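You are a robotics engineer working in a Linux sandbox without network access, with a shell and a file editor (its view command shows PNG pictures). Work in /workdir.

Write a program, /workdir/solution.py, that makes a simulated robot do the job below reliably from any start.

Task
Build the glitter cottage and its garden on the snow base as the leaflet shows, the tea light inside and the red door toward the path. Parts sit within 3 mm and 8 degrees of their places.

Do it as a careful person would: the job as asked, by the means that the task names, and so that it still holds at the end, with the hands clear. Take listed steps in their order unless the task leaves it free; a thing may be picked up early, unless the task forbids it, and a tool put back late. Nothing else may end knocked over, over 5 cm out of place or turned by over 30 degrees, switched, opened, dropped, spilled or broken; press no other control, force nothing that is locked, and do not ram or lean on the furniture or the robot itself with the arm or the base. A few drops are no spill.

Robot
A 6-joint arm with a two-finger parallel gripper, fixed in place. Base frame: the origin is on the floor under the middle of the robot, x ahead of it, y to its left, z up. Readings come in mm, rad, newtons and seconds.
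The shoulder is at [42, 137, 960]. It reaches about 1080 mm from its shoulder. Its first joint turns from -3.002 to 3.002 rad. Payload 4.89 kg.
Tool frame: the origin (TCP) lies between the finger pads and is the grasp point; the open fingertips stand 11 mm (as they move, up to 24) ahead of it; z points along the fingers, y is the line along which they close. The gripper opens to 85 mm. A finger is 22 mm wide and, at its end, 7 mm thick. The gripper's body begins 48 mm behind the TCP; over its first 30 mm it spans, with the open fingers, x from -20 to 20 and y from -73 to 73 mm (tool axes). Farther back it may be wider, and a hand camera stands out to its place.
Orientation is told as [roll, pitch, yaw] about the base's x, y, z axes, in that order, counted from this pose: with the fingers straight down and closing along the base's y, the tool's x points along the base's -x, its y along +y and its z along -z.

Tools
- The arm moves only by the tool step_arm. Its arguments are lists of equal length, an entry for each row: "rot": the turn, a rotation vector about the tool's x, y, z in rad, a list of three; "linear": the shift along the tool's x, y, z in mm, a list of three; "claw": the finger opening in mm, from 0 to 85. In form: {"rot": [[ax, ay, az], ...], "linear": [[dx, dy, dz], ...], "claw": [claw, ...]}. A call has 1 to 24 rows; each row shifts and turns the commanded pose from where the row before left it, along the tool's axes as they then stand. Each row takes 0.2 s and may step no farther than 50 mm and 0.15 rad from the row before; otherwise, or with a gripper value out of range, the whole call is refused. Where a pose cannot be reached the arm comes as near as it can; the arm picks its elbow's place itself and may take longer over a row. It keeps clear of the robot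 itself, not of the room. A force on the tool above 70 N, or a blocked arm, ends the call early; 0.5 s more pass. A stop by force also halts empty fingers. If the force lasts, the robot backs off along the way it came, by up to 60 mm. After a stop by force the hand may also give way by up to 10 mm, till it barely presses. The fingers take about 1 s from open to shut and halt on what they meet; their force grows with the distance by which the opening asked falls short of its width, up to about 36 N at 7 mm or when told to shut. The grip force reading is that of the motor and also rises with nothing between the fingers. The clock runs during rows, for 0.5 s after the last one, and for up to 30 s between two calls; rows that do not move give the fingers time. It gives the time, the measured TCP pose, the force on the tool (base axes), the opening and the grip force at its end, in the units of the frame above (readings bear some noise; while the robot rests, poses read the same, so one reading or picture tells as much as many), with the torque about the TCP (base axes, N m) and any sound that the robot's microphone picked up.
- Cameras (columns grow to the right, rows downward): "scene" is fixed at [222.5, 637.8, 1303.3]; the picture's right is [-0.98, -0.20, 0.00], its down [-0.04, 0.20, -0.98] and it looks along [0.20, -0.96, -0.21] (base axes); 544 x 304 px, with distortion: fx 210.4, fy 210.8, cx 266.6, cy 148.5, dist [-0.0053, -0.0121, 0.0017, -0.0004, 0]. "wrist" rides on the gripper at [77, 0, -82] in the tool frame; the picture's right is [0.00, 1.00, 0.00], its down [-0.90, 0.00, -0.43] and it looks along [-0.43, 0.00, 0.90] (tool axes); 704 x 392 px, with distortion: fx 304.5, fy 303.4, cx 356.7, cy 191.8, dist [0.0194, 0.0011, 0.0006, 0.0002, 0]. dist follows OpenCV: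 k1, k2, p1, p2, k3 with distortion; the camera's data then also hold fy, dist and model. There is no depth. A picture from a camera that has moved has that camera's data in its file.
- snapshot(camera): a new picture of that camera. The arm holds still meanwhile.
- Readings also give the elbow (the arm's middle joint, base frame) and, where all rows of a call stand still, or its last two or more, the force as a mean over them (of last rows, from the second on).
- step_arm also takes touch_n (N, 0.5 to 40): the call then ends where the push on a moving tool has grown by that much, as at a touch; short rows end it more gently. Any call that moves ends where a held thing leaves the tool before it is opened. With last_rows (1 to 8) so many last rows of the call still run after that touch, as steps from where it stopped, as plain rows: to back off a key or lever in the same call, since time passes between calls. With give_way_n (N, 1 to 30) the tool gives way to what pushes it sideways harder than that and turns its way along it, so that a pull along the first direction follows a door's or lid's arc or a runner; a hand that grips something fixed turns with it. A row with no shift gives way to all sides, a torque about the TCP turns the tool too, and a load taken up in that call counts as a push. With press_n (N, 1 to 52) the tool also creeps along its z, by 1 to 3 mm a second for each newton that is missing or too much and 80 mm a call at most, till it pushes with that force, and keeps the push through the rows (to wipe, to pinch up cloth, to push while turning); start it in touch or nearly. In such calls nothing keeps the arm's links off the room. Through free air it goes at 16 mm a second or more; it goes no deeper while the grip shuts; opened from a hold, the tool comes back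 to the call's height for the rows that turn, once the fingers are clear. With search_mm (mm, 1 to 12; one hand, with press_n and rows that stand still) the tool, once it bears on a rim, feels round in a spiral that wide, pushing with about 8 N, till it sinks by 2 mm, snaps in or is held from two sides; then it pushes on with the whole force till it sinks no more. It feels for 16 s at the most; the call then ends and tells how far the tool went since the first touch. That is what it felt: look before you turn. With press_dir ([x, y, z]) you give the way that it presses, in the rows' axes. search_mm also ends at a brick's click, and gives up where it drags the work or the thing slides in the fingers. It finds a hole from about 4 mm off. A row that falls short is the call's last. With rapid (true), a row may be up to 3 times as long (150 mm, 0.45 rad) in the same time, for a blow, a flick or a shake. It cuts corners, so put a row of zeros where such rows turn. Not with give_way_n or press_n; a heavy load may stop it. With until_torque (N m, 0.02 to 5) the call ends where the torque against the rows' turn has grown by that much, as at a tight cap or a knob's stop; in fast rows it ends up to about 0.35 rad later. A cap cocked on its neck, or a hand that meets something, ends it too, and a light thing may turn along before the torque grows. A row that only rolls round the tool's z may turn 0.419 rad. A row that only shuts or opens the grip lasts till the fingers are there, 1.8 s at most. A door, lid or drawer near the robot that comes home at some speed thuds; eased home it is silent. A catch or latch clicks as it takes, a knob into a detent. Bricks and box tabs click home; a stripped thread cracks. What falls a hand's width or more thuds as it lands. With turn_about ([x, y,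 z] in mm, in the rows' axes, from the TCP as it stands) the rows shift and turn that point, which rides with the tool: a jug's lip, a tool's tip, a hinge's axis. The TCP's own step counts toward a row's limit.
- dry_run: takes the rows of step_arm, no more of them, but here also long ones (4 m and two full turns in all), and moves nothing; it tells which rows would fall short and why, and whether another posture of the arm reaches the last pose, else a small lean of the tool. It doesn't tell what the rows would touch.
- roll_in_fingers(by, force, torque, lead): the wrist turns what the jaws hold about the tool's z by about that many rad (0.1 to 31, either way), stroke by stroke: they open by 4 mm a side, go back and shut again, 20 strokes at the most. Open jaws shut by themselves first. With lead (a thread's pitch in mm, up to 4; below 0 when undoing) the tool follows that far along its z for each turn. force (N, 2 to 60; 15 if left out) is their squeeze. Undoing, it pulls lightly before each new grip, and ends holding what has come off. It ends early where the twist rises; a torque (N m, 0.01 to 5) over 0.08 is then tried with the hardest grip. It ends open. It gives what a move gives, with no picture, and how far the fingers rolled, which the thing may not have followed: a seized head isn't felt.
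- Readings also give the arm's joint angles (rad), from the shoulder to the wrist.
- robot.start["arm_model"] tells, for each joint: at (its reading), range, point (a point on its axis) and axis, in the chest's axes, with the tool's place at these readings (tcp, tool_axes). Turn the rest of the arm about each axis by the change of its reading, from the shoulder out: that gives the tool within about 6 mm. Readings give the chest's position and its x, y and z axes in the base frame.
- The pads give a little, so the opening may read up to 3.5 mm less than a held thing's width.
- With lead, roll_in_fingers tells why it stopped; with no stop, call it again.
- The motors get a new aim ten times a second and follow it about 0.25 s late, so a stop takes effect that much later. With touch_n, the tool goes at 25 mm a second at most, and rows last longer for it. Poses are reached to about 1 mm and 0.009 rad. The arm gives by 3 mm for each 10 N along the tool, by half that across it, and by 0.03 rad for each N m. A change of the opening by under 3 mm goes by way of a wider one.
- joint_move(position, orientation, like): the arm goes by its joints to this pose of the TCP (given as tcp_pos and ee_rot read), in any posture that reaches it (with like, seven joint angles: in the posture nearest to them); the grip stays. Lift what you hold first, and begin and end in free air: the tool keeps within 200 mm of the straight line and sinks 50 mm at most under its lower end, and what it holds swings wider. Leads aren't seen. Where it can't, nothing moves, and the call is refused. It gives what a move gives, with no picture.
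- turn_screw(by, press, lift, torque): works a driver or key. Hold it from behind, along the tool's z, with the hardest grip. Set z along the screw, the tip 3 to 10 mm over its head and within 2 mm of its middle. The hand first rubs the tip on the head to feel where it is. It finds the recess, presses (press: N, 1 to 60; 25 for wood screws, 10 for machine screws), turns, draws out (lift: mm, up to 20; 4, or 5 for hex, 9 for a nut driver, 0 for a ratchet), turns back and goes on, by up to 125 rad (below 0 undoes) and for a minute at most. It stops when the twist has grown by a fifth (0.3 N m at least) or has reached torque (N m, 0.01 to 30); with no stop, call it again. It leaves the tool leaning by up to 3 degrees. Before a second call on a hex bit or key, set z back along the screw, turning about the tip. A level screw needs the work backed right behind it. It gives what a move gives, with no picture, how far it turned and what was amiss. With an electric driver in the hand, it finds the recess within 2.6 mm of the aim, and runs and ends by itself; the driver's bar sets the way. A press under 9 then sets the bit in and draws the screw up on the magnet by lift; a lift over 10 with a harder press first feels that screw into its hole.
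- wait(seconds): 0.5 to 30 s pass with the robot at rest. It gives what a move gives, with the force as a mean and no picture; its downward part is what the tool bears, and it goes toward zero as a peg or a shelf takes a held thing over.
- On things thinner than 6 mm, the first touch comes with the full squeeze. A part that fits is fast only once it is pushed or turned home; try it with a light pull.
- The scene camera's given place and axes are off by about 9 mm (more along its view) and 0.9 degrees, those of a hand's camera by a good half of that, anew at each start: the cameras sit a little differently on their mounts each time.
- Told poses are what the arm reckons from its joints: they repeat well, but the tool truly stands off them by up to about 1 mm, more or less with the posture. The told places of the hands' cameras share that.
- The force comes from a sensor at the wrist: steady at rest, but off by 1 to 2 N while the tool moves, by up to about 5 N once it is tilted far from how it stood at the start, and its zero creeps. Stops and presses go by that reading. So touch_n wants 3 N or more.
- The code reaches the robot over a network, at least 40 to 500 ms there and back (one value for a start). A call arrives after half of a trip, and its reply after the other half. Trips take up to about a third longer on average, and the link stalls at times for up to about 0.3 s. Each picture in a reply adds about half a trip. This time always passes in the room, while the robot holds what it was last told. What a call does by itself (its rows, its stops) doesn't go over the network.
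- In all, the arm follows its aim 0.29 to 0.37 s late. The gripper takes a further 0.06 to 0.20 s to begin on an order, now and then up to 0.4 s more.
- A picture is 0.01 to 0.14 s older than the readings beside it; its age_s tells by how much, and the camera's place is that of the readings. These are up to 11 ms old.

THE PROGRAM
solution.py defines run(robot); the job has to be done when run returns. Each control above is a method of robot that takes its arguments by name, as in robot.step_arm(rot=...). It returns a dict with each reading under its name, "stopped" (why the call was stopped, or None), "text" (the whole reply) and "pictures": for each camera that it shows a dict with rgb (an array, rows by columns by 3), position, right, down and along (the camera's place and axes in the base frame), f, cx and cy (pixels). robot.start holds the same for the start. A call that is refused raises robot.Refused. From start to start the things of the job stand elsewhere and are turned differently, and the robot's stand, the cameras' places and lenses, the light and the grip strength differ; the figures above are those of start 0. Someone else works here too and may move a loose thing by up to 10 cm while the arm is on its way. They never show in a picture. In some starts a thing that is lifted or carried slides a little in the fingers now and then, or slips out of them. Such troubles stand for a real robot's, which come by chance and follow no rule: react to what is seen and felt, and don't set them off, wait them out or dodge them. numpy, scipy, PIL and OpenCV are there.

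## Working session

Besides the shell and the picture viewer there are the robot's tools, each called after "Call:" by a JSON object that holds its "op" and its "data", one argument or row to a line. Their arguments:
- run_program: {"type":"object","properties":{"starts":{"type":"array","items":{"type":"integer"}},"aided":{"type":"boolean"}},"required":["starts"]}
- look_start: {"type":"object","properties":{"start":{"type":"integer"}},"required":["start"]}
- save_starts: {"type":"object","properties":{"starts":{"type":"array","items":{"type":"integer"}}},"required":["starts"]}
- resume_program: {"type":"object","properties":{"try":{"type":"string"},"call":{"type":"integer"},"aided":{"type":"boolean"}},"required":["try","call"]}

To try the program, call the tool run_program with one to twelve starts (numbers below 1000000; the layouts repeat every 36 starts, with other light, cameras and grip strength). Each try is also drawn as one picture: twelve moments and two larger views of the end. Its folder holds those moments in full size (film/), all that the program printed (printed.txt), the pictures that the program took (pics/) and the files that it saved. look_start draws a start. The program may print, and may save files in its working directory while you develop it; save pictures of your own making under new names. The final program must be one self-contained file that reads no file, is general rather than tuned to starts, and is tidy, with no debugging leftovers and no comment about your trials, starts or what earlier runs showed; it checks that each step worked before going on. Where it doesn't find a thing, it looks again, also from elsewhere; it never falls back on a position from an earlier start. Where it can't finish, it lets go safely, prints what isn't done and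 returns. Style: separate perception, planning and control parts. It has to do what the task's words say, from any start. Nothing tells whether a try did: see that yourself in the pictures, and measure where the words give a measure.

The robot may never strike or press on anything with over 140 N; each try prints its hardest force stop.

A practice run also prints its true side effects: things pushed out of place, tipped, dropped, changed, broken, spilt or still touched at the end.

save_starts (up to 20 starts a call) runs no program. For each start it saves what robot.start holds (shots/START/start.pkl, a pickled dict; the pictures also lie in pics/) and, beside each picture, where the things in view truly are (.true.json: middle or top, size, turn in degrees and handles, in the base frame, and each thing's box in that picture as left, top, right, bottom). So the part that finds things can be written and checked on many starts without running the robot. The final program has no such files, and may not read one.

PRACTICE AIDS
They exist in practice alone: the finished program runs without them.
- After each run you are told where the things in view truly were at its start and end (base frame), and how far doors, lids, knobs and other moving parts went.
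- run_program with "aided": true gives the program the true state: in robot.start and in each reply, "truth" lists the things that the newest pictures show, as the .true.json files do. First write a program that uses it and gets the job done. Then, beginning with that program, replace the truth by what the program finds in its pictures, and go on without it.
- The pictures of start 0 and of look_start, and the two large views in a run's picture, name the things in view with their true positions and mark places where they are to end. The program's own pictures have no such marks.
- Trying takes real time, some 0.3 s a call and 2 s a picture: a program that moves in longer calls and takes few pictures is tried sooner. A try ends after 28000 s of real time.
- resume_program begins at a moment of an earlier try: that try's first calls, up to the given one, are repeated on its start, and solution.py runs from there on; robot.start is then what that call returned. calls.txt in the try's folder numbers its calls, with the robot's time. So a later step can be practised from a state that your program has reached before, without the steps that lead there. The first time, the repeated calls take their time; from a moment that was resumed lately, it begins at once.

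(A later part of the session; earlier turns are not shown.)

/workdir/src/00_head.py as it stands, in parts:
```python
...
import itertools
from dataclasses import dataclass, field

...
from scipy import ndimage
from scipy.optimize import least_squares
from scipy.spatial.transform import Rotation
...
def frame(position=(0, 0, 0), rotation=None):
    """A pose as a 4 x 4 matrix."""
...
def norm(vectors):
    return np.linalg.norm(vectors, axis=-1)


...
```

View /workdir/view/s0.png

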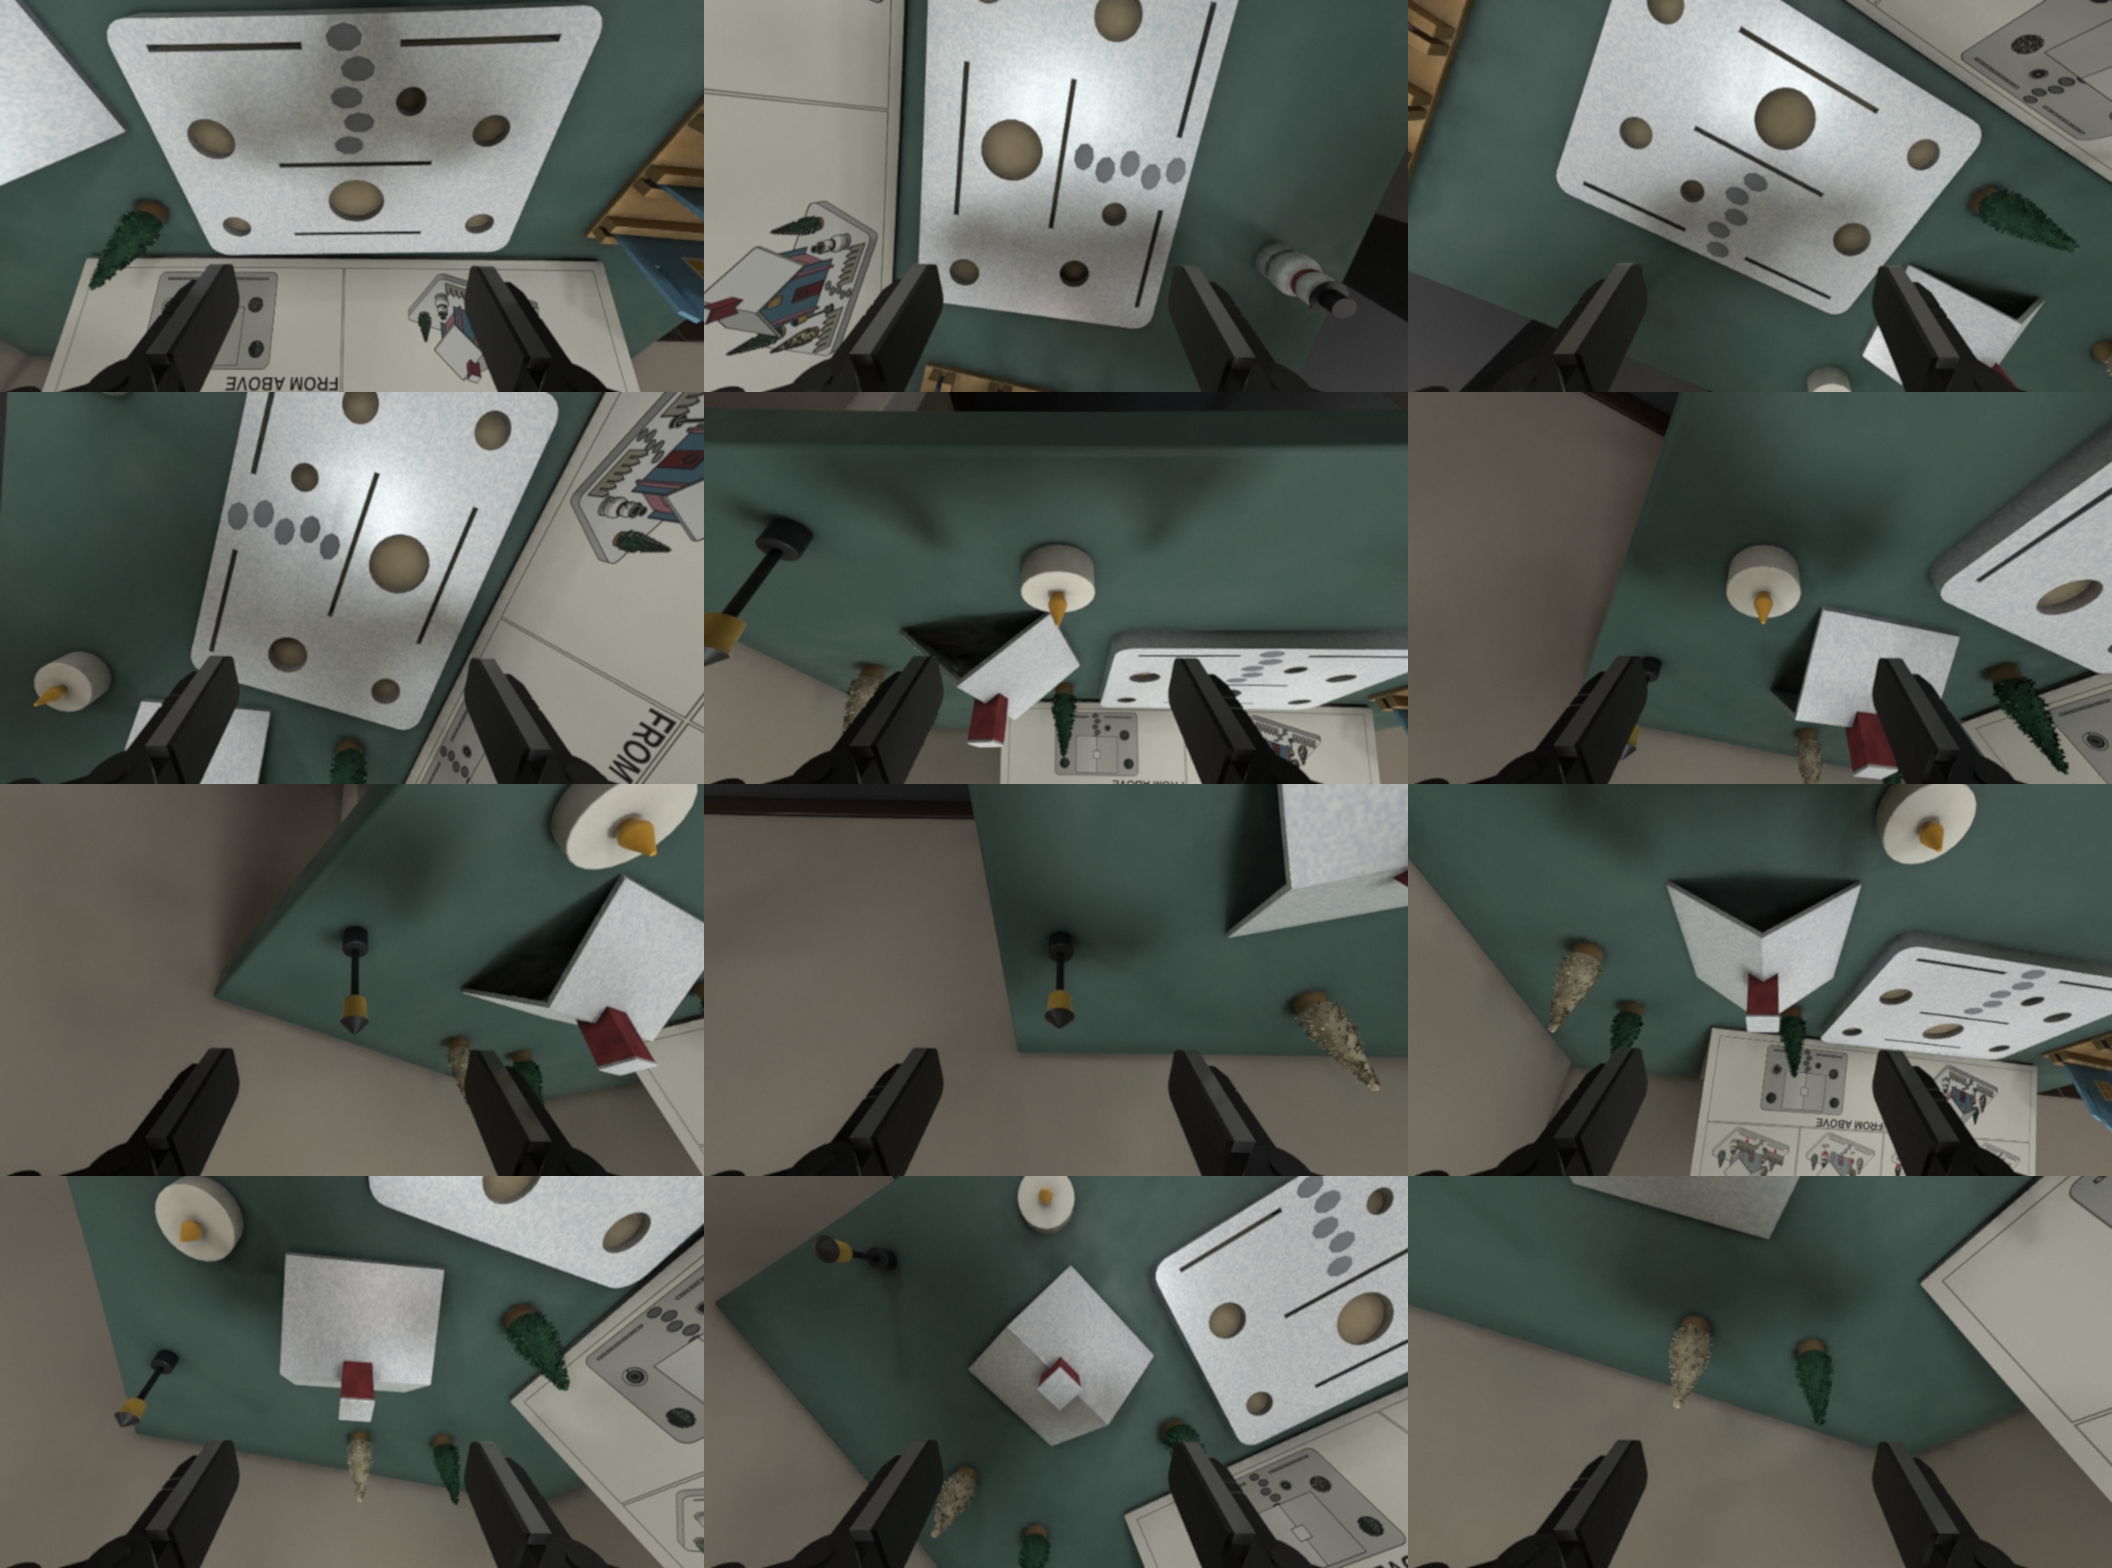

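View /workdir/view/s1.png

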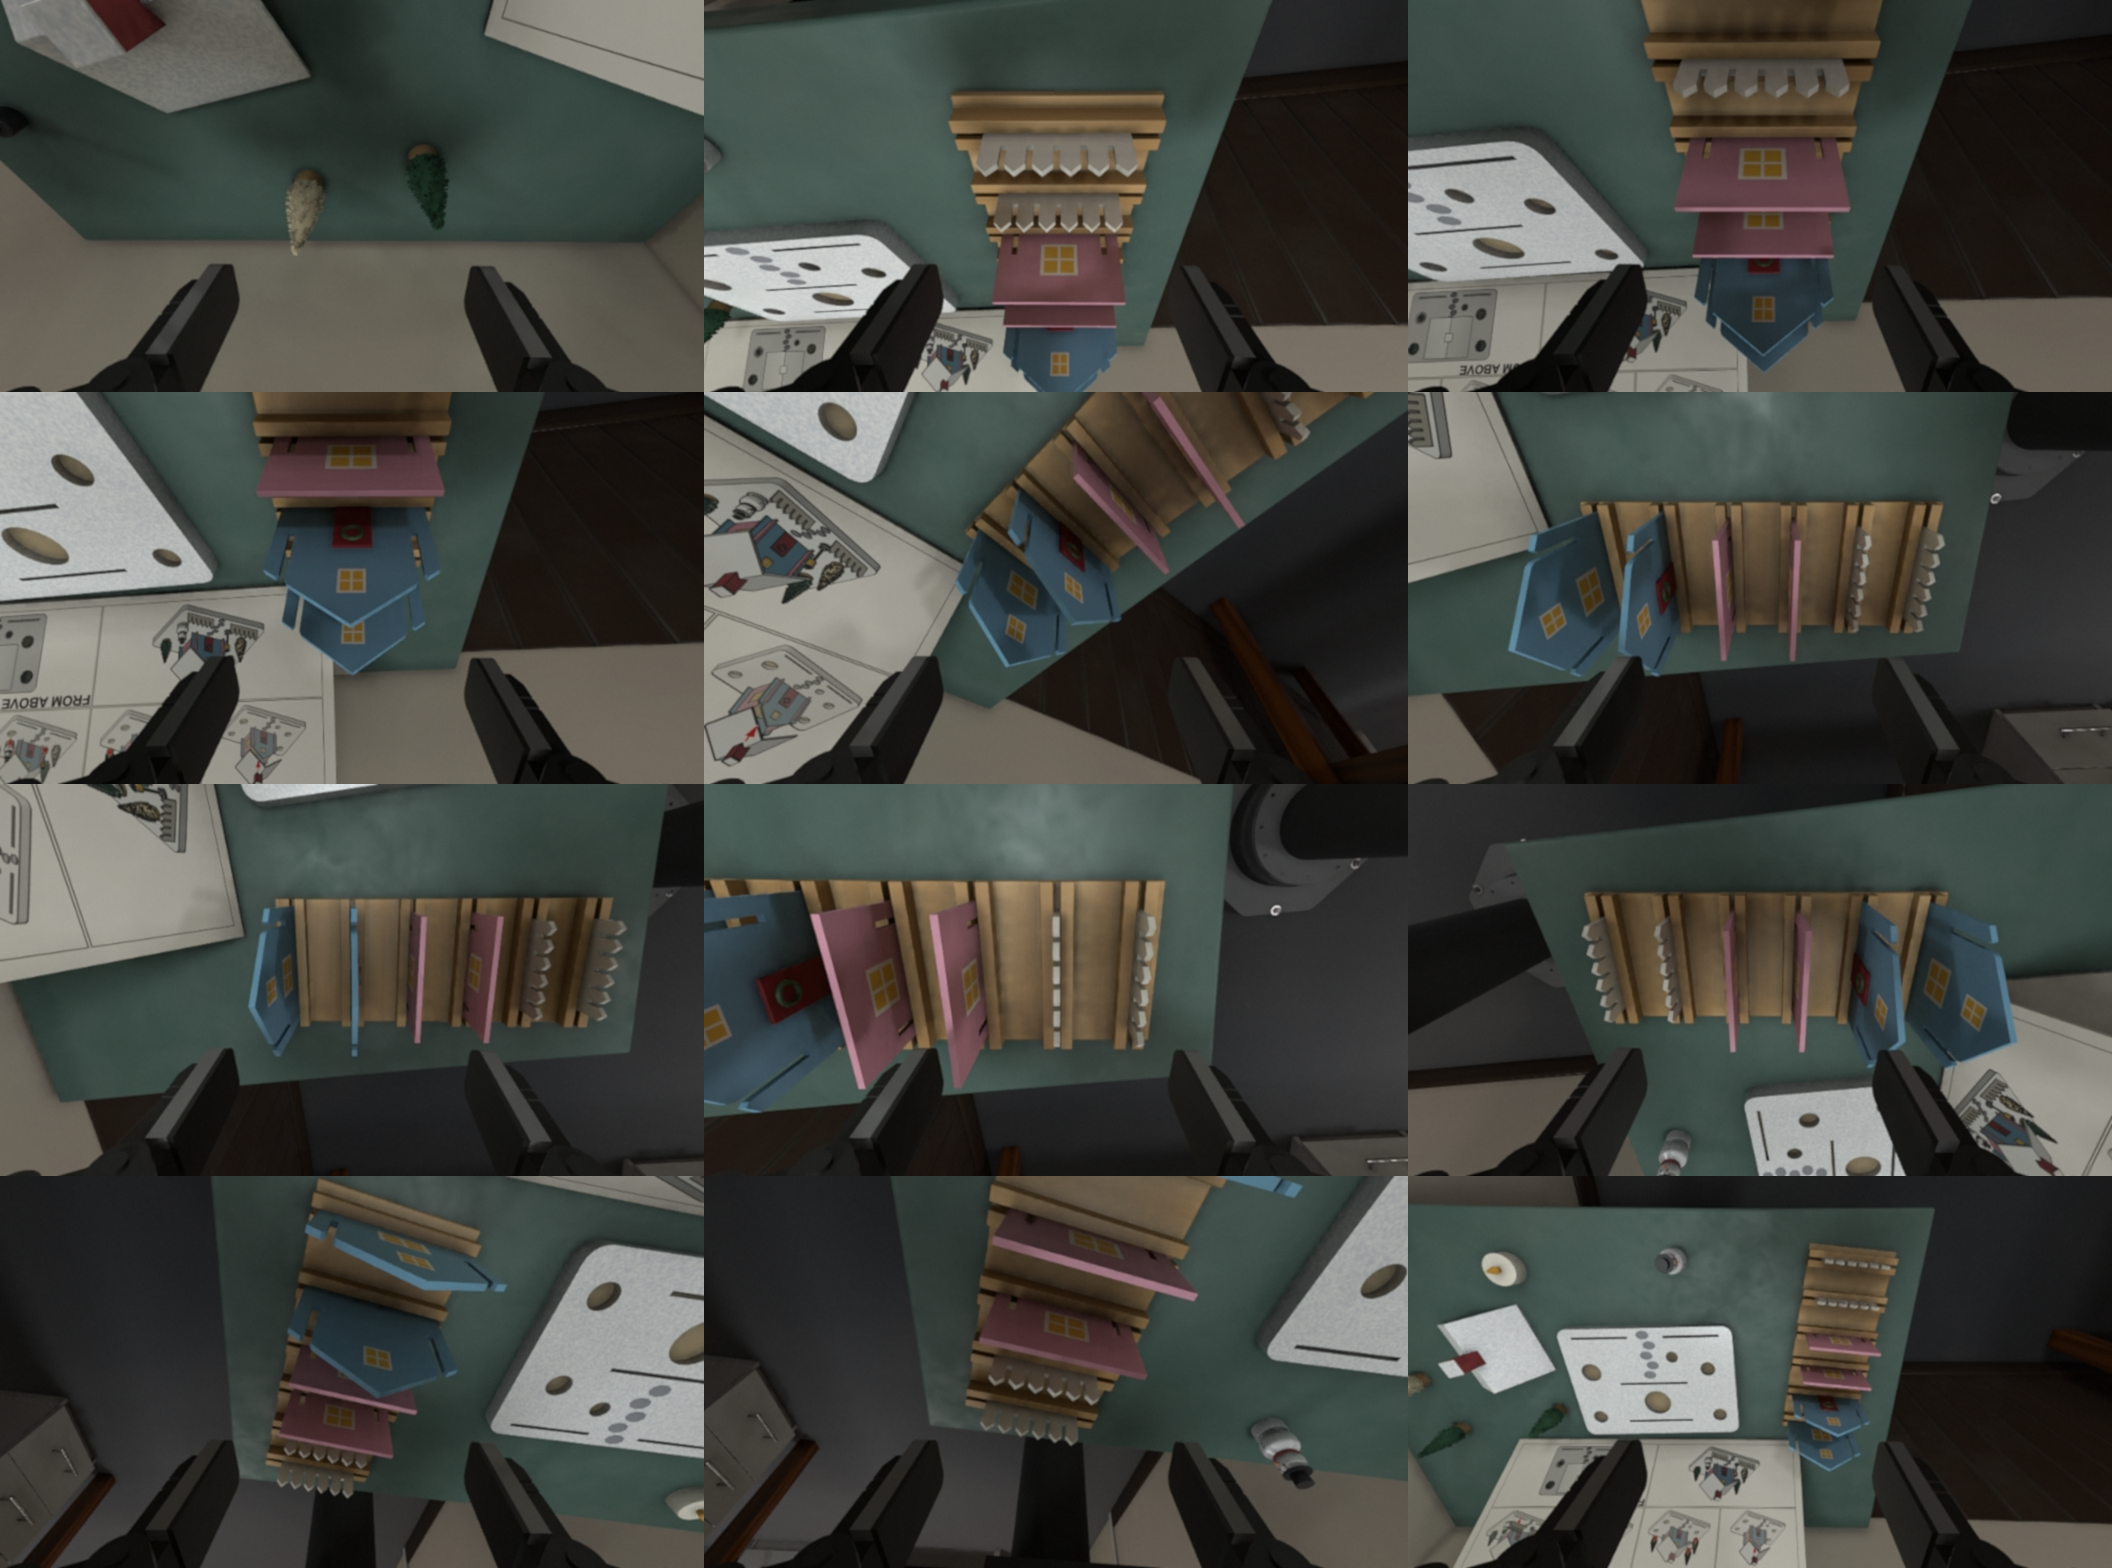

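```bash
cd /workdir; sed -i 's/^from scipy.optimize import least_squares/from scipy.optimize import least_squares\nfrom scipy.spatial import ConvexHull/' src/00_head.py
cat > src/10_kit.py <<'EOF'


# =============================================================================
# Shapes of the kit and of the hand
# =============================================================================

class Piece:
    """A convex piece of one colour. Only the outlines of crisp pieces are measured."""

    def __init__(self, points, colour, crisp=True):
        hull = ConvexHull(points)
        _, first, face = np.unique(hull.equations.round(4), axis=0, return_index=True, return_inverse=True)
        self.planes, self.corners = hull.equations[first], hull.points[hull.vertices]
        self.triangles, self.normals = hull.points[hull.simplices], hull.equations[:, :3]
        self.colour, self.crisp = colour, crisp
        self.edges = [(*hull.points[np.delete(simplex, k)], face[i], face[j])
                      for i, simplex in enumerate(hull.simplices)
                      for k, j in enumerate(hull.neighbors[i]) if i < j and face[i] != face[j]]


def block(xs, ys, zs, colour, crisp=True):
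    return Piece(list(itertools.product(xs, ys, zs)), colour, crisp)


def panel(outline, ys, colour, crisp=True):
    """An outline of (x, z) points, thickened along y."""
    return Piece([(x, y, z) for x, z in outline for y in ys], colour, crisp)


def slab(outline, zs, colour, crisp=True):
    """An outline of (x, y) points, thickened along z."""
    return Piece([(x, y, z) for x, y in outline for z in zs], colour, crisp)


def oval(x, y, a, b=None, count=28):
    angles = (np.arange(count) + 0.5) * 2 * np.pi / count
    swell = 2 / (1 + np.cos(np.pi / count))
    return np.c_[x + swell * a * np.cos(angles), y + swell * (b or a) * np.sin(angles)]


def turned(profile, colour, crisp=True, count=28):
    """A round piece from its (radius, z) profile."""
    return Piece([(x, y, z) for radius, z in profile for x, y in oval(0, 0, radius, count=count)], colour, crisp)


def ball(radius, height, colour, crisp=True):
    angles = np.linspace(-1.35, 1.35, 8)
    return turned(zip(radius * np.cos(angles), height + radius * np.sin(angles)), colour, crisp, count=16)


class Solid:
    """A rigid thing made of convex pieces, with samples along its edges and on its skin."""

    def __init__(self, pieces, spacing=2.0):
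        self.pieces = pieces
        self.colours = np.array([piece.colour for piece in pieces])
        self.planes = np.vstack([piece.planes for piece in pieces])
        self.first = np.cumsum([0] + [len(piece.planes) for piece in pieces])[:-1]
        self.corners = np.vstack([piece.corners for piece in pieces])
        self.low, self.high = self.corners.min(0), self.corners.max(0)
        self.centre = (self.low + self.high) / 2
        self.radius = norm(self.corners - self.centre).max()
        self.spacing = spacing

    @cached_property
    def rims(self):
        """Points on the edges, the edge's direction, its two faces, its piece, and the length each stands for."""
        rows = []
        for index, piece in enumerate(self.pieces):
            for a, b, *faces in piece.edges if piece.crisp else ():
                length = norm(b - a)
                count = max(1, round(length / self.spacing))
                rows += [(a + (b - a) * (i + 0.5) / count, (b - a) / length, self.first[index] + np.array(faces),
                          index, length / count) for i in range(count) if length > 0.3]
        return [np.array(column) for column in zip(*rows)]

    @cached_property
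    def skin(self):
        """Points spread evenly over the outer surface, with their normals and colours."""
        triangles = np.vstack([piece.triangles for piece in self.pieces])
        normals = np.vstack([piece.normals for piece in self.pieces])
        colours = np.repeat(self.colours, [len(piece.normals) for piece in self.pieces])
        areas = np.cumsum(norm(np.cross(triangles[:, 1] - triangles[:, 0], triangles[:, 2] - triangles[:, 0])))
        steps = np.arange(900) + 0.5
        which = np.searchsorted(areas, steps / len(steps) * areas[-1])
        a, b = np.sqrt(steps * 0.754878 % 1), steps * 0.569840 % 1
        points = np.einsum("nk,nkj->nj", np.c_[1 - a, a * (1 - b), a * b], triangles[which])
        outside = self.distance(points + 0.05 * normals[which]) > 0.04
        return points[outside], normals[which][outside], colours[which][outside]

    def distance(self, points):
        """How far points lie outside the solid, at least."""
        heights = points @ self.planes[:, :3].T + self.planes[:, 3]
        return np.maximum.reduceat(heights, self.first, axis=-1).min(-1)

    def cast(self, origin, rays):
        """How far each unit ray goes to meet the solid (inf for a miss), and which piece it meets."""
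        depth, piece = np.full(len(rays), np.inf), np.zeros(len(rays), int)
        near = norm(np.cross(rays, self.centre - origin)) < self.radius
        if near.any():
            slope = rays[near] @ self.planes[:, :3].T + 1e-12
            reach = -(self.planes[:, :3] @ origin + self.planes[:, 3]) / slope
            enter = np.maximum.reduceat(np.where(slope < 0, reach, -np.inf), self.first, axis=1)
            leave = np.minimum.reduceat(np.where(slope > 0, reach, np.inf), self.first, axis=1)
            enter[(enter > leave) | (enter < 0)] = np.inf
            depth[near], piece[near] = enter.min(1), enter.argmin(1)
        return depth, piece


BASE_HEIGHT = 14.0
SOCKET_DEPTH = 10.0
RACK_FLOOR = 5.0
GROOVES = (-110, -66, -22, 22, 66, 110)
FACES = (-1.5, 1.5)
HOLES = ((0, 28, 18.4), (-85, 50, 9.9), (85, 50, 9.9), (-75, -22, 9.9), (80, -20, 12.9), (-30, -40, 7.9))
SLOTS = ((0, 58, 45.5), (0, -2, 45.5), (-58, -68, 35.5), (58, -68, 35.5))
STONES = ((3, -15), (-3, -29), (3, -43), (-3, -57), (3, -71))


def base_shape():
    """The snow base; its frame lies in its top, with the path toward -y."""
    outline = np.vstack([oval(x, y, 10, count=16) for x in (-100, 100) for y in (-70, 70)])
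    film = (0, 0.02)
    return Solid([slab(outline, (-0.02, 0), "white"), slab(outline, (-BASE_HEIGHT, -0.02), "shade", False)]
                 + [slab(oval(*hole), film, "socket") for hole in HOLES]
                 + [block((x - half, x + half), (y - 1.68, y + 1.68), film, "socket") for x, y, half in SLOTS]
                 + [slab(oval(x, y, 8.1, 5.8, count=12), film, "stone") for x, y in STONES], spacing=3.0)


def rack_shape():
    rails = [block((-50, 50), (y + side * 1.7, y + side * 7), (RACK_FLOOR, 16), "wood")
             for y in GROOVES for side in (-1, 1)]
    return Solid([block((-50, 50), (-125, 125), (0, RACK_FLOOR), "wood")] + rails, spacing=4.0)


def window(half, height):
    return block((-half, half), (-1.55, 1.55), (height - half, height + half), "pane", False)


def gable_shape(feature):
    def roof_line(x):
        return x, 100 - abs(x) * 34 / 45

    horns = [panel([(side * 36.7, 37), (side * 45, 37), roof_line(side * 45), roof_line(side * 36.7)], FACES, "blue")
             for side in (-1, 1)]
    middle = panel([(-33.3, 37), (33.3, 37), roof_line(33.3), roof_line(0), roof_line(-33.3)], FACES, "blue")
    return Solid([block((-45, 45), FACES, (0, 37), "blue"), middle, window(7, 73), feature] + horns)


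def wall_shape():
    legs = [block(xs, FACES, (0, 27), "pink") for xs in ((-40, -31.7), (-28.3, 28.3), (31.7, 40))]
    return Solid([block((-40, 40), FACES, (27, 58), "pink"), window(11, 32)] + legs)


def fence_shape():
    pickets = [panel([(x - 4.6, 19), (x + 4.6, 19), (x + 4.6, 31), (x, 36), (x - 4.6, 31)], FACES, "ivory")
               for x in np.linspace(-30.4, 30.4, 6)]
    return Solid([block((-35, 35), FACES, (0, 19), "ivory")] + pickets, spacing=1.5)


def roof_shape():
    slopes = [panel([(side * 53.3, 0), (side * 55.3, 2.7), (0, 44.5), (0, 40.3)], (-46, 46), "white")
              for side in (-1, 1)]
    gloom = panel([(-52, 0), (52, 0), (0, 39.5)], (-43, 43), "shade", False)
    return Solid(slopes + [gloom, block((-9, 9), (-9, 9), (38, 66), "red"),
                           block((-9.5, 9.5), (-9.5, 9.5), (66, 69), "white")], spacing=3.0)


def light_shape():
    return Solid([turned([(18, 0), (18, 17)], "ivory", count=40),
                  turned([(3, 17), (4.2, 23), (0.5, 34)], "amber", count=12)])


def tree_shape(colour):
    crown = turned([(11, 12), (12.5, 15), (12.5, 25), (10, 38), (6, 52), (2, 66)], colour, count=12)
    return Solid([turned([(9.5, 0), (9.5, 12)], "wood"), crown])


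def lantern_shape():
    return Solid([turned([(7.5, 0), (7.5, 12)], "black"), turned([(2, 12), (2, 46)], "black", count=12),
                  turned([(5.3, 46), (6.1, 58)], "amber", count=16),
                  turned([(6.8, 58), (0.5, 64)], "black", count=16)])


def snowman_shape():
    """The nose points along -y."""
    nose = Piece([(x, -8, 36 + z) for x, z in oval(0, 0, 1.8, count=6)] + [(0, -14, 36)], "amber", False)
    return Solid([turned([(12.5, 0), (12.5, 10)], "white"), ball(13.5, 18, "white"), ball(9.5, 36, "white"),
                  turned([(9.5, 27.5), (9.5, 30.5)], "red", False, 16), nose,
                  turned([(9.8, 43), (9.8, 44.5)], "black", count=16),
                  turned([(5.7, 44.5), (5.7, 54)], "black", count=16)])


def fingertip_lead(opening):
    """How far the fingertips stand ahead of the TCP."""
    return 24.3 - 57 * (1 - np.sqrt(1 - (opening / 114 - 0.1) ** 2))


@lru_cache(maxsize=None)
def fingers_shape(opening):
    """Both fingers with their links, in the tool frame."""
    inner, tip = opening / 2, fingertip_lead(opening)
    knuckle_y, knuckle_z = 55 + opening * 0.09, -63 - opening * 0.28
    outlines = [(11, [(inner, tip), (inner + 7.5, tip), (inner + 9, tip - 38), (inner, tip - 38)]),
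                (14, [(inner + 2, tip - 36), (inner + 13, tip - 28), (inner + 31, tip - 47), (inner + 28, tip - 57),
                      (inner + 2, tip - 49)]),
                (14, [(inner + 20, tip - 52), (inner + 31, tip - 47), (knuckle_y + 7, knuckle_z),
                      (knuckle_y, knuckle_z - 7), (knuckle_y - 6, knuckle_z)]),
                (20, [(inner + 2, tip - 42), (inner + 13, tip - 40), (20, -80), (7, -77)])]
    return Solid([Piece([(x, side * y, z) for y, z in outline for x in (-half, half)], "hand", False)
                  for half, outline in outlines for side in (-1, 1)])
EOF
sed -i 's/^from dataclasses import dataclass, field/from dataclasses import dataclass, field\nfrom functools import cached_property, lru_cache/' src/00_head.py
cat > dev/common.py <<'EOF'
import pickle,sys,glob,json,time,os
def load(*names):
    g=sys._getframe(1).f_globals
    for f in sorted(glob.glob('/workdir/src/*.py')):
        if not names or any(os.path.basename(f).startswith(n) for n in names): exec(compile(open(f).read(),f,'exec'),g)
import numpy as np,cv2
np.set_printoptions(precision=2,suppress=True,linewidth=170)
def sheet(ims,n=3):
    ims=list(ims)
    while len(ims)%n: ims=ims+[ims[0]*0]
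    return np.vstack([np.hstack(ims[i:i+n]) for i in range(0,len(ims),n)])
def things(s):
    T={}
    for cam in ['scene','wrist']:
        for t in json.load(open(f'/workdir/shots/{s}/pics/000_{cam}.true.json'))['things']:
            T[(t['name'],tuple(t['centre']))]=t
    return list(T.values())
EOF
python - <<'EOF'
import sys; sys.path.insert(0,'dev')
from common import *
load('00','10')
t=time.time()
for f in (base_shape,rack_shape,lambda:gable_shape(window(11,33)),wall_shape,fence_shape,roof_shape,light_shape,lambda:tree_shape('fir'),lantern_shape,snowman_shape):
    s=f(); print(len(s.planes),len(s.rims[0]),len(s.skin[0]),time.time()-t)
ims=[]
for s in range(0,36,3):
    st=pickle.load(open(f'shots/{s}/start.pkl','rb')); ims.append(st['pictures']['wrist']['rgb'][:,:,::-1])
cv2.imwrite('view/s0.png',sheet(ims))
EOF
```

```text
310 1392 446 0.030176162719726562
78 1744 780 0.04477858543395996
37 676 782 0.050852298736572266
30 568 767 0.05567598342895508
48 692 847 0.06232166290283203
29 572 863 0.0676124095916748
68 532 888 0.07413816452026367
80 728 798 0.08190727233886719
80 660 791 0.09035277366638184
319 1396 596 0.11296796798706055
```

View /workdir/view/s0.png

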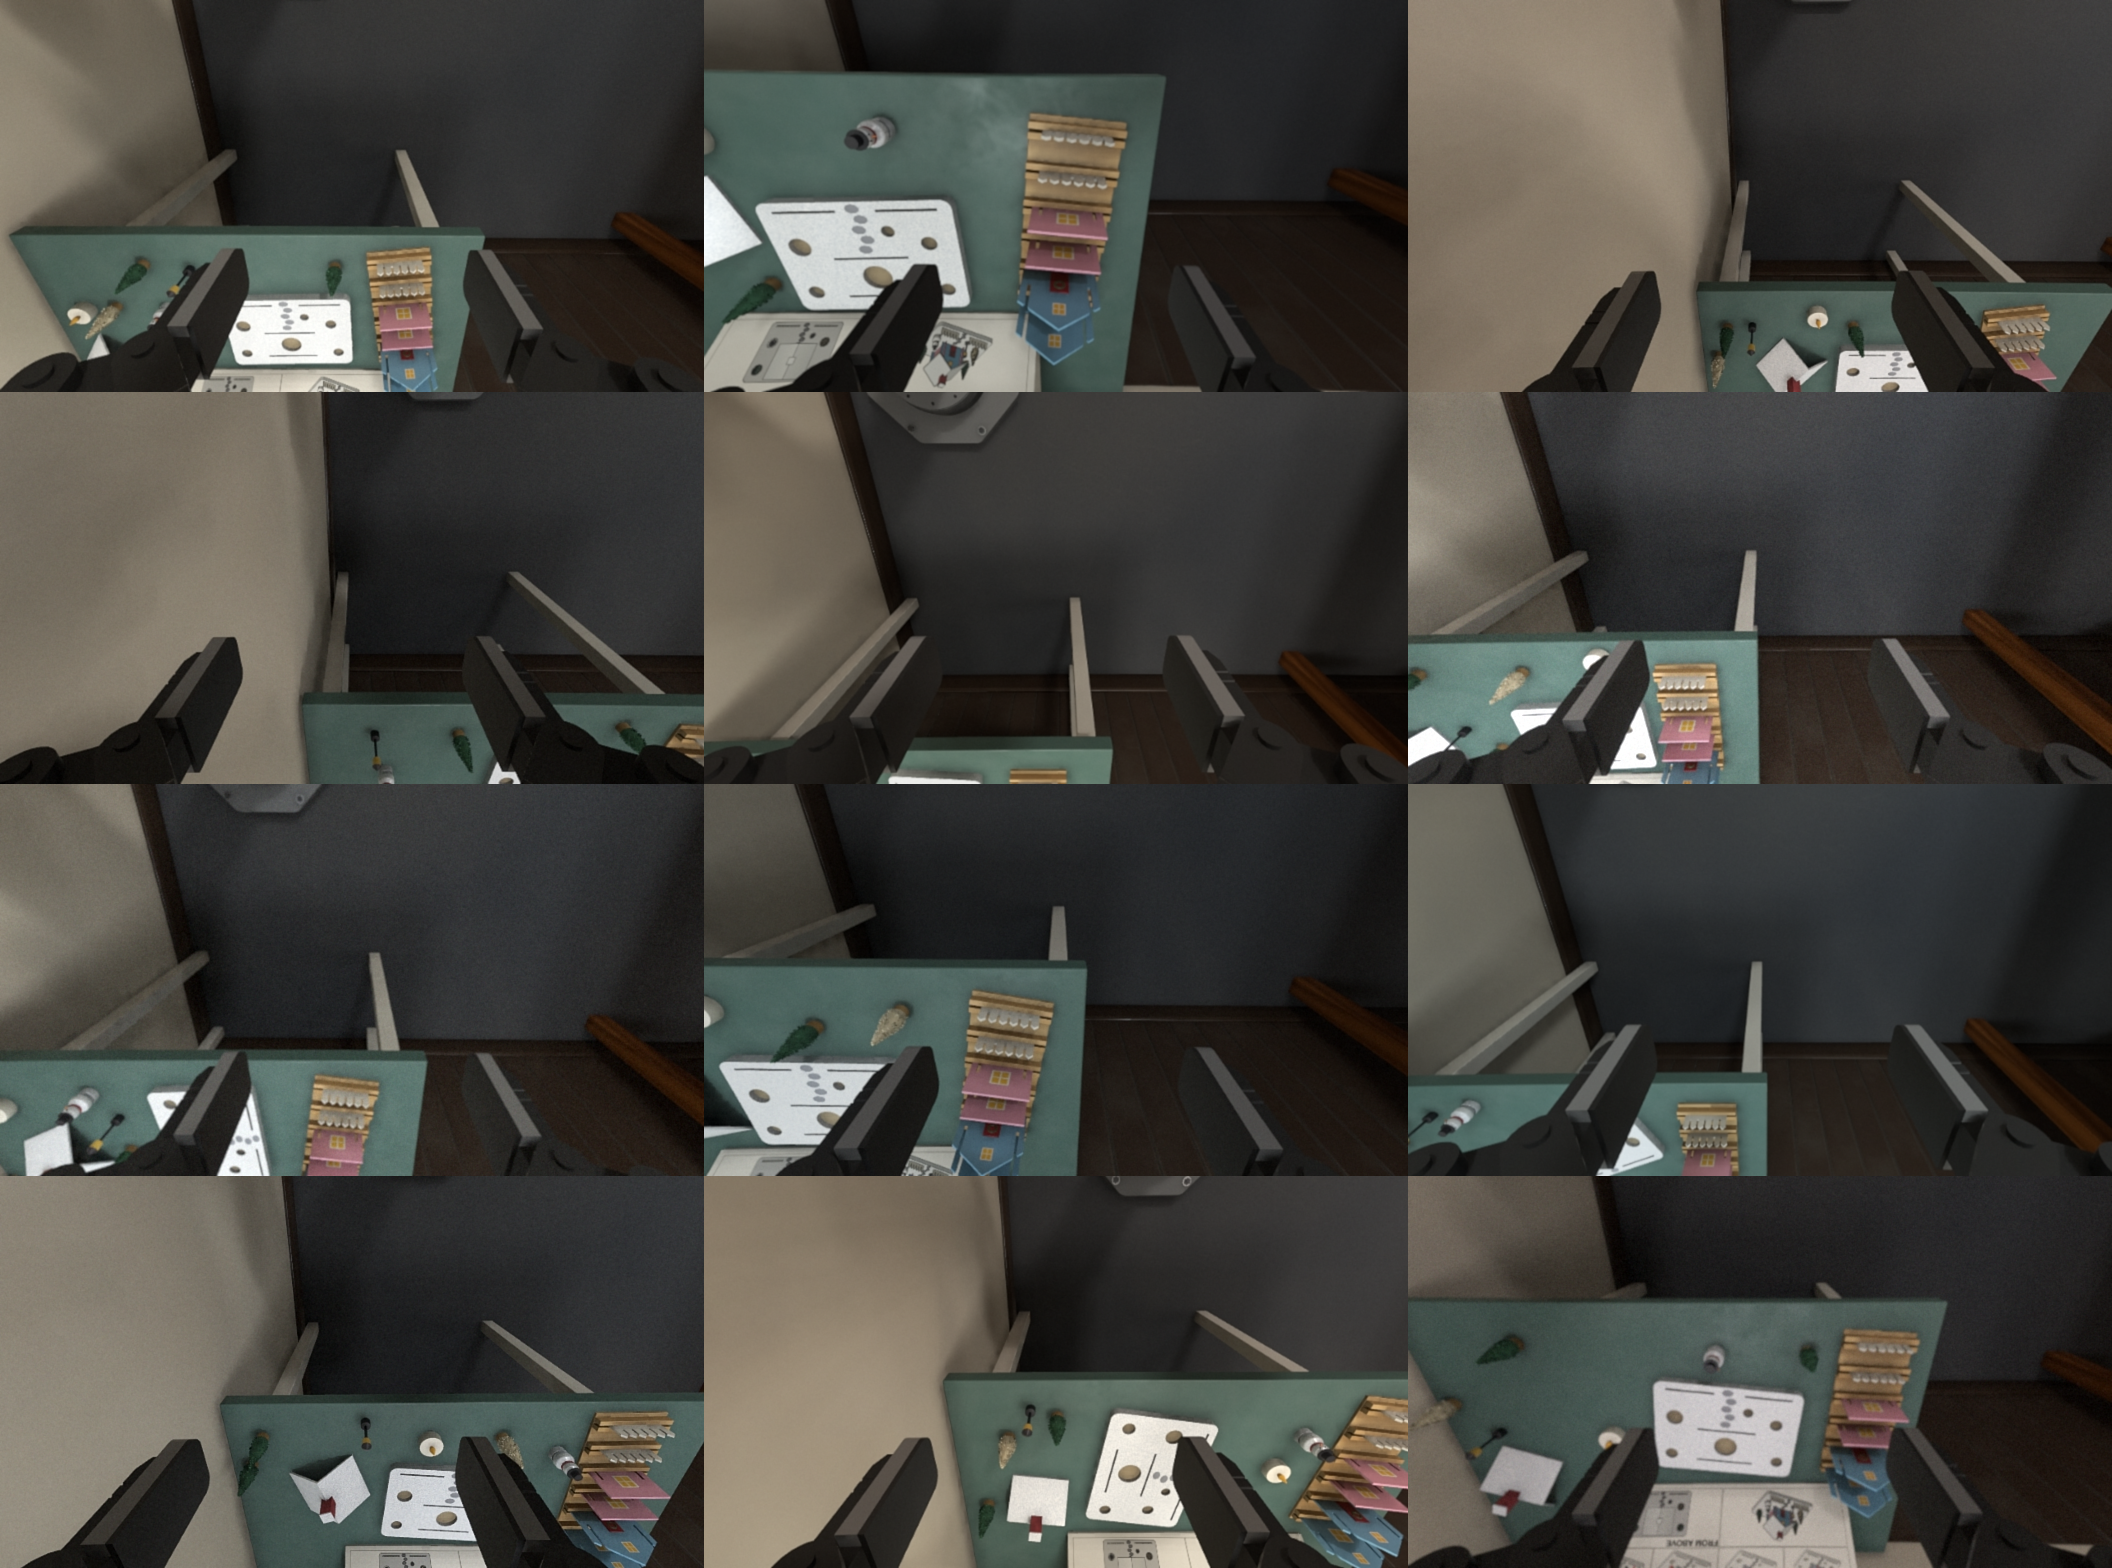

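```bash
cd /workdir; cat dev/fine2.py | head -40; python - <<'EOF'
import sys; sys.path.insert(0,'dev')
from common import *
load('00','10','50')
for s in range(36):
    st=pickle.load(open(f'shots/{s}/start.pkl','rb')); T=things(s)
    lf=[t for t in T if 'leaflet' in t['name']]; rk=[t for t in T if 'rack' in t['name']]; b=[t for t in T if 'base' in t['name']]
    print(s,st['tcp_pos'],st['ee_rot'],st['chest position'][2],'leaf',lf and (lf[0]['centre'],lf[0]['yaw']),'rack',rk and (rk[0]['centre'][:2],rk[0]['yaw']),'base',b[0]['centre'][:2],b[0]['yaw'])
EOF
```

```text
import pickle,glob,itertools
exec(open('src/00_head.py').read())
L=pickle.load(open(sorted(glob.glob('runs/*'))[-1]+'/log.pkl','rb'))
for tag,g in itertools.groupby(L,key=lambda l:l[0]):
    g=list(g); ax=int(tag[1])
    if tag[0]=='p': e=[(l[2]-l[1])[ax,3] for l in g]; v=[l[2][ax,3] for l in g]
    else: e=[1000*turn_vector(l[2][:3,:3]@l[1][:3,:3].T)[ax] for l in g]; v=[np.degrees(turn_vector(l[2][:3,:3]@FINGERS_DOWN)[ax]) for l in g]
    print(f'{tag:14s}',' '.join('%5.1f'%x for x in e),' | ',' '.join('%7.2f'%x for x in v))
0 [462.3, 187.9, 1064.4] [0.0, 0.0, 0.0] 960.2 leaf [] rack [] base [851.0, 66.0] -89.0
1 [381.2, -293.1, 1061.0] [0.0, 0.0, 0.0] 959.9 leaf [] rack [] base [581.0, -663.0] -135.0
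2 [530.7, -179.0, 1010.2] [0.0, 0.0, 0.0] 959.9 leaf [] rack [] base [779.0, 133.0] -177.0
3 [555.9, 80.9, 992.0] [0.0, 0.0, 0.0] 960.0 leaf ([909.0, -160.0, 883.0], -90.0) rack ([665.0, 87.0], -96.0) base [714.0, -151.0] -88.0
4 [480.4, 231.4, 1059.5] [0.0, 0.002, 0.0] 959.9 leaf [] rack [] base [859.0, -27.0] 4.0
5 [607.8, -180.1, 1064.0] [0.0, 0.0, 0.0] 960.1 leaf ([959.0, -110.0, 883.0], -90.0) rack ([699.0, 131.0], -92.0) base [758.0, -150.0] -85.0
6 [442.7, -171.9, 1091.3] [-0.002, -0.004, 0.0] 960.1 leaf [] rack [] base [962.0, 77.0] -89.0
7 [323.3, -214.9, 1032.6] [0.002, 0.0, 0.0] 960.0 leaf [] rack [] base [791.0, 45.0] -90.0
8 [593.2, -206.7, 1041.8] [0.0, 0.0, 0.0] 960.0 leaf [] rack [] base [892.0, 62.0] -172.0
9 [393.9, -264.1, 1016.9] [0.0, 0.0, 0.0] 959.9 leaf [] rack [] base [896.0, 78.0] -94.0
10 [413.2, -149.0, 995.4] [0.0, 0.0, 0.002] 960.0 leaf [] rack [] base [473.0, -665.0] -138.0
11 [454.4, 423.9, 1002.0] [0.0, -0.002, 0.0] 959.8 leaf [] rack ([756.0, 219.0], -84.0) base [797.0, -4.0] -86.0
12 [285.2, 343.8, 1022.5] [0.0, 0.002, 0.0] 960.2 leaf [] rack [] base [862.0, 112.0] -6.0
13 [586.3, 123.4, 1024.9] [-0.002, 0.0, 0.0] 960.1 leaf [] rack ([772.0, 345.0], -93.0) base [762.0, 108.0] 88.0
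14 [547.8, 297.2, 1091.3] [0.0, -0.002, 0.002] 960.0 leaf [] rack ([843.0, 303.0], -92.0) base [900.0, 40.0] -90.0
15 [490.1, 341.8, 1069.8] [0.0, 0.0, 0.0] 960.3 leaf [] rack [] base [904.0, 28.0] -88.0
16 [350.9, -319.1, 1087.1] [0.002, 0.0, 0.0] 960.1 leaf [] rack [] base [950.0, 26.0] -82.0
17 [552.4, -93.4, 1091.5] [0.0, 0.002, 0.0] 960.2 leaf [] rack [] base [864.0, 17.0] -89.0
18 [372.2, 272.5, 1034.0] [0.0, 0.002, 0.0] 960.0 leaf [] rack [] base [758.0, 39.0] -178.0
19 [390.3, 211.1, 1081.4] [0.0, -0.002, 0.0] 960.0 leaf [] rack [] base [886.0, 114.0] 92.0
20 [432.3, -411.6, 1080.7] [0.0, -0.002, -0.001] 960.1 leaf [] rack [] base [710.0, -270.0] -87.0
21 [525.3, 351.0, 1006.7] [0.0, 0.0, 0.0] 959.8 leaf [] rack ([760.0, 274.0], -100.0) base [812.0, 22.0] -92.0
22 [263.7, -519.8, 1027.1] [0.002, 0.0, 0.002] 959.9 leaf [] rack [] base [577.0, -562.0] -124.0
23 [440.6, -116.6, 1060.4] [-0.002, -0.002, 0.0] 960.0 leaf [] rack ([671.0, 86.0], -92.0) base [694.0, -155.0] -94.0
24 [433.5, 433.0, 1053.3] [0.0, 0.0, 0.0] 960.1 leaf [] rack [] base [892.0, 112.0] 115.0
25 [433.5, -305.2, 1077.8] [0.0, 0.0, 0.002] 960.0 leaf [] rack ([512.0, -560.0], -141.0) base [382.0, -749.0] -135.0
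26 [376.4, -242.3, 1027.6] [-0.001, 0.0, 0.0] 959.9 leaf [] rack [] base [762.0, 24.0] -89.0
27 [432.3, -203.7, 1064.6] [-0.003, 0.004, 0.0] 960.1 leaf [] rack [] base [801.0, -40.0] -95.0
28 [492.3, -233.1, 1045.3] [0.0, 0.002, 0.002] 959.9 leaf [] rack [] base [908.0, 47.0] -90.0
29 [537.6, 155.6, 1072.3] [0.003, 0.002, -0.002] 960.0 leaf [] rack [] base [798.0, 143.0] 174.0
30 [375.3, -287.3, 1056.0] [0.0, 0.0, 0.0] 960.0 leaf [] rack [] base [666.0, -146.0] 172.0
31 [400.8, 269.3, 1095.9] [0.0, 0.0, -0.002] 960.0 leaf [] rack ([650.0, 174.0], -87.0) base [707.0, -54.0] 91.0
32 [313.6, 367.4, 1009.6] [0.0, 0.0, 0.0] 959.9 leaf [] rack [] base [905.0, 120.0] -92.0
33 [581.3, 145.4, 1073.2] [-0.004, 0.002, -0.002] 960.1 leaf [] rack ([764.0, 294.0], -93.0) base [802.0, 83.0] -97.0
34 [408.8, -151.5, 1032.2] [-0.002, 0.0, 0.0] 960.0 leaf [] rack [] base [880.0, -75.0] -95.0
35 [474.1, -208.6, 1086.3] [-0.002, 0.0, 0.0] 960.2 leaf [] rack [] base [900.0, -10.0] -90.0
```

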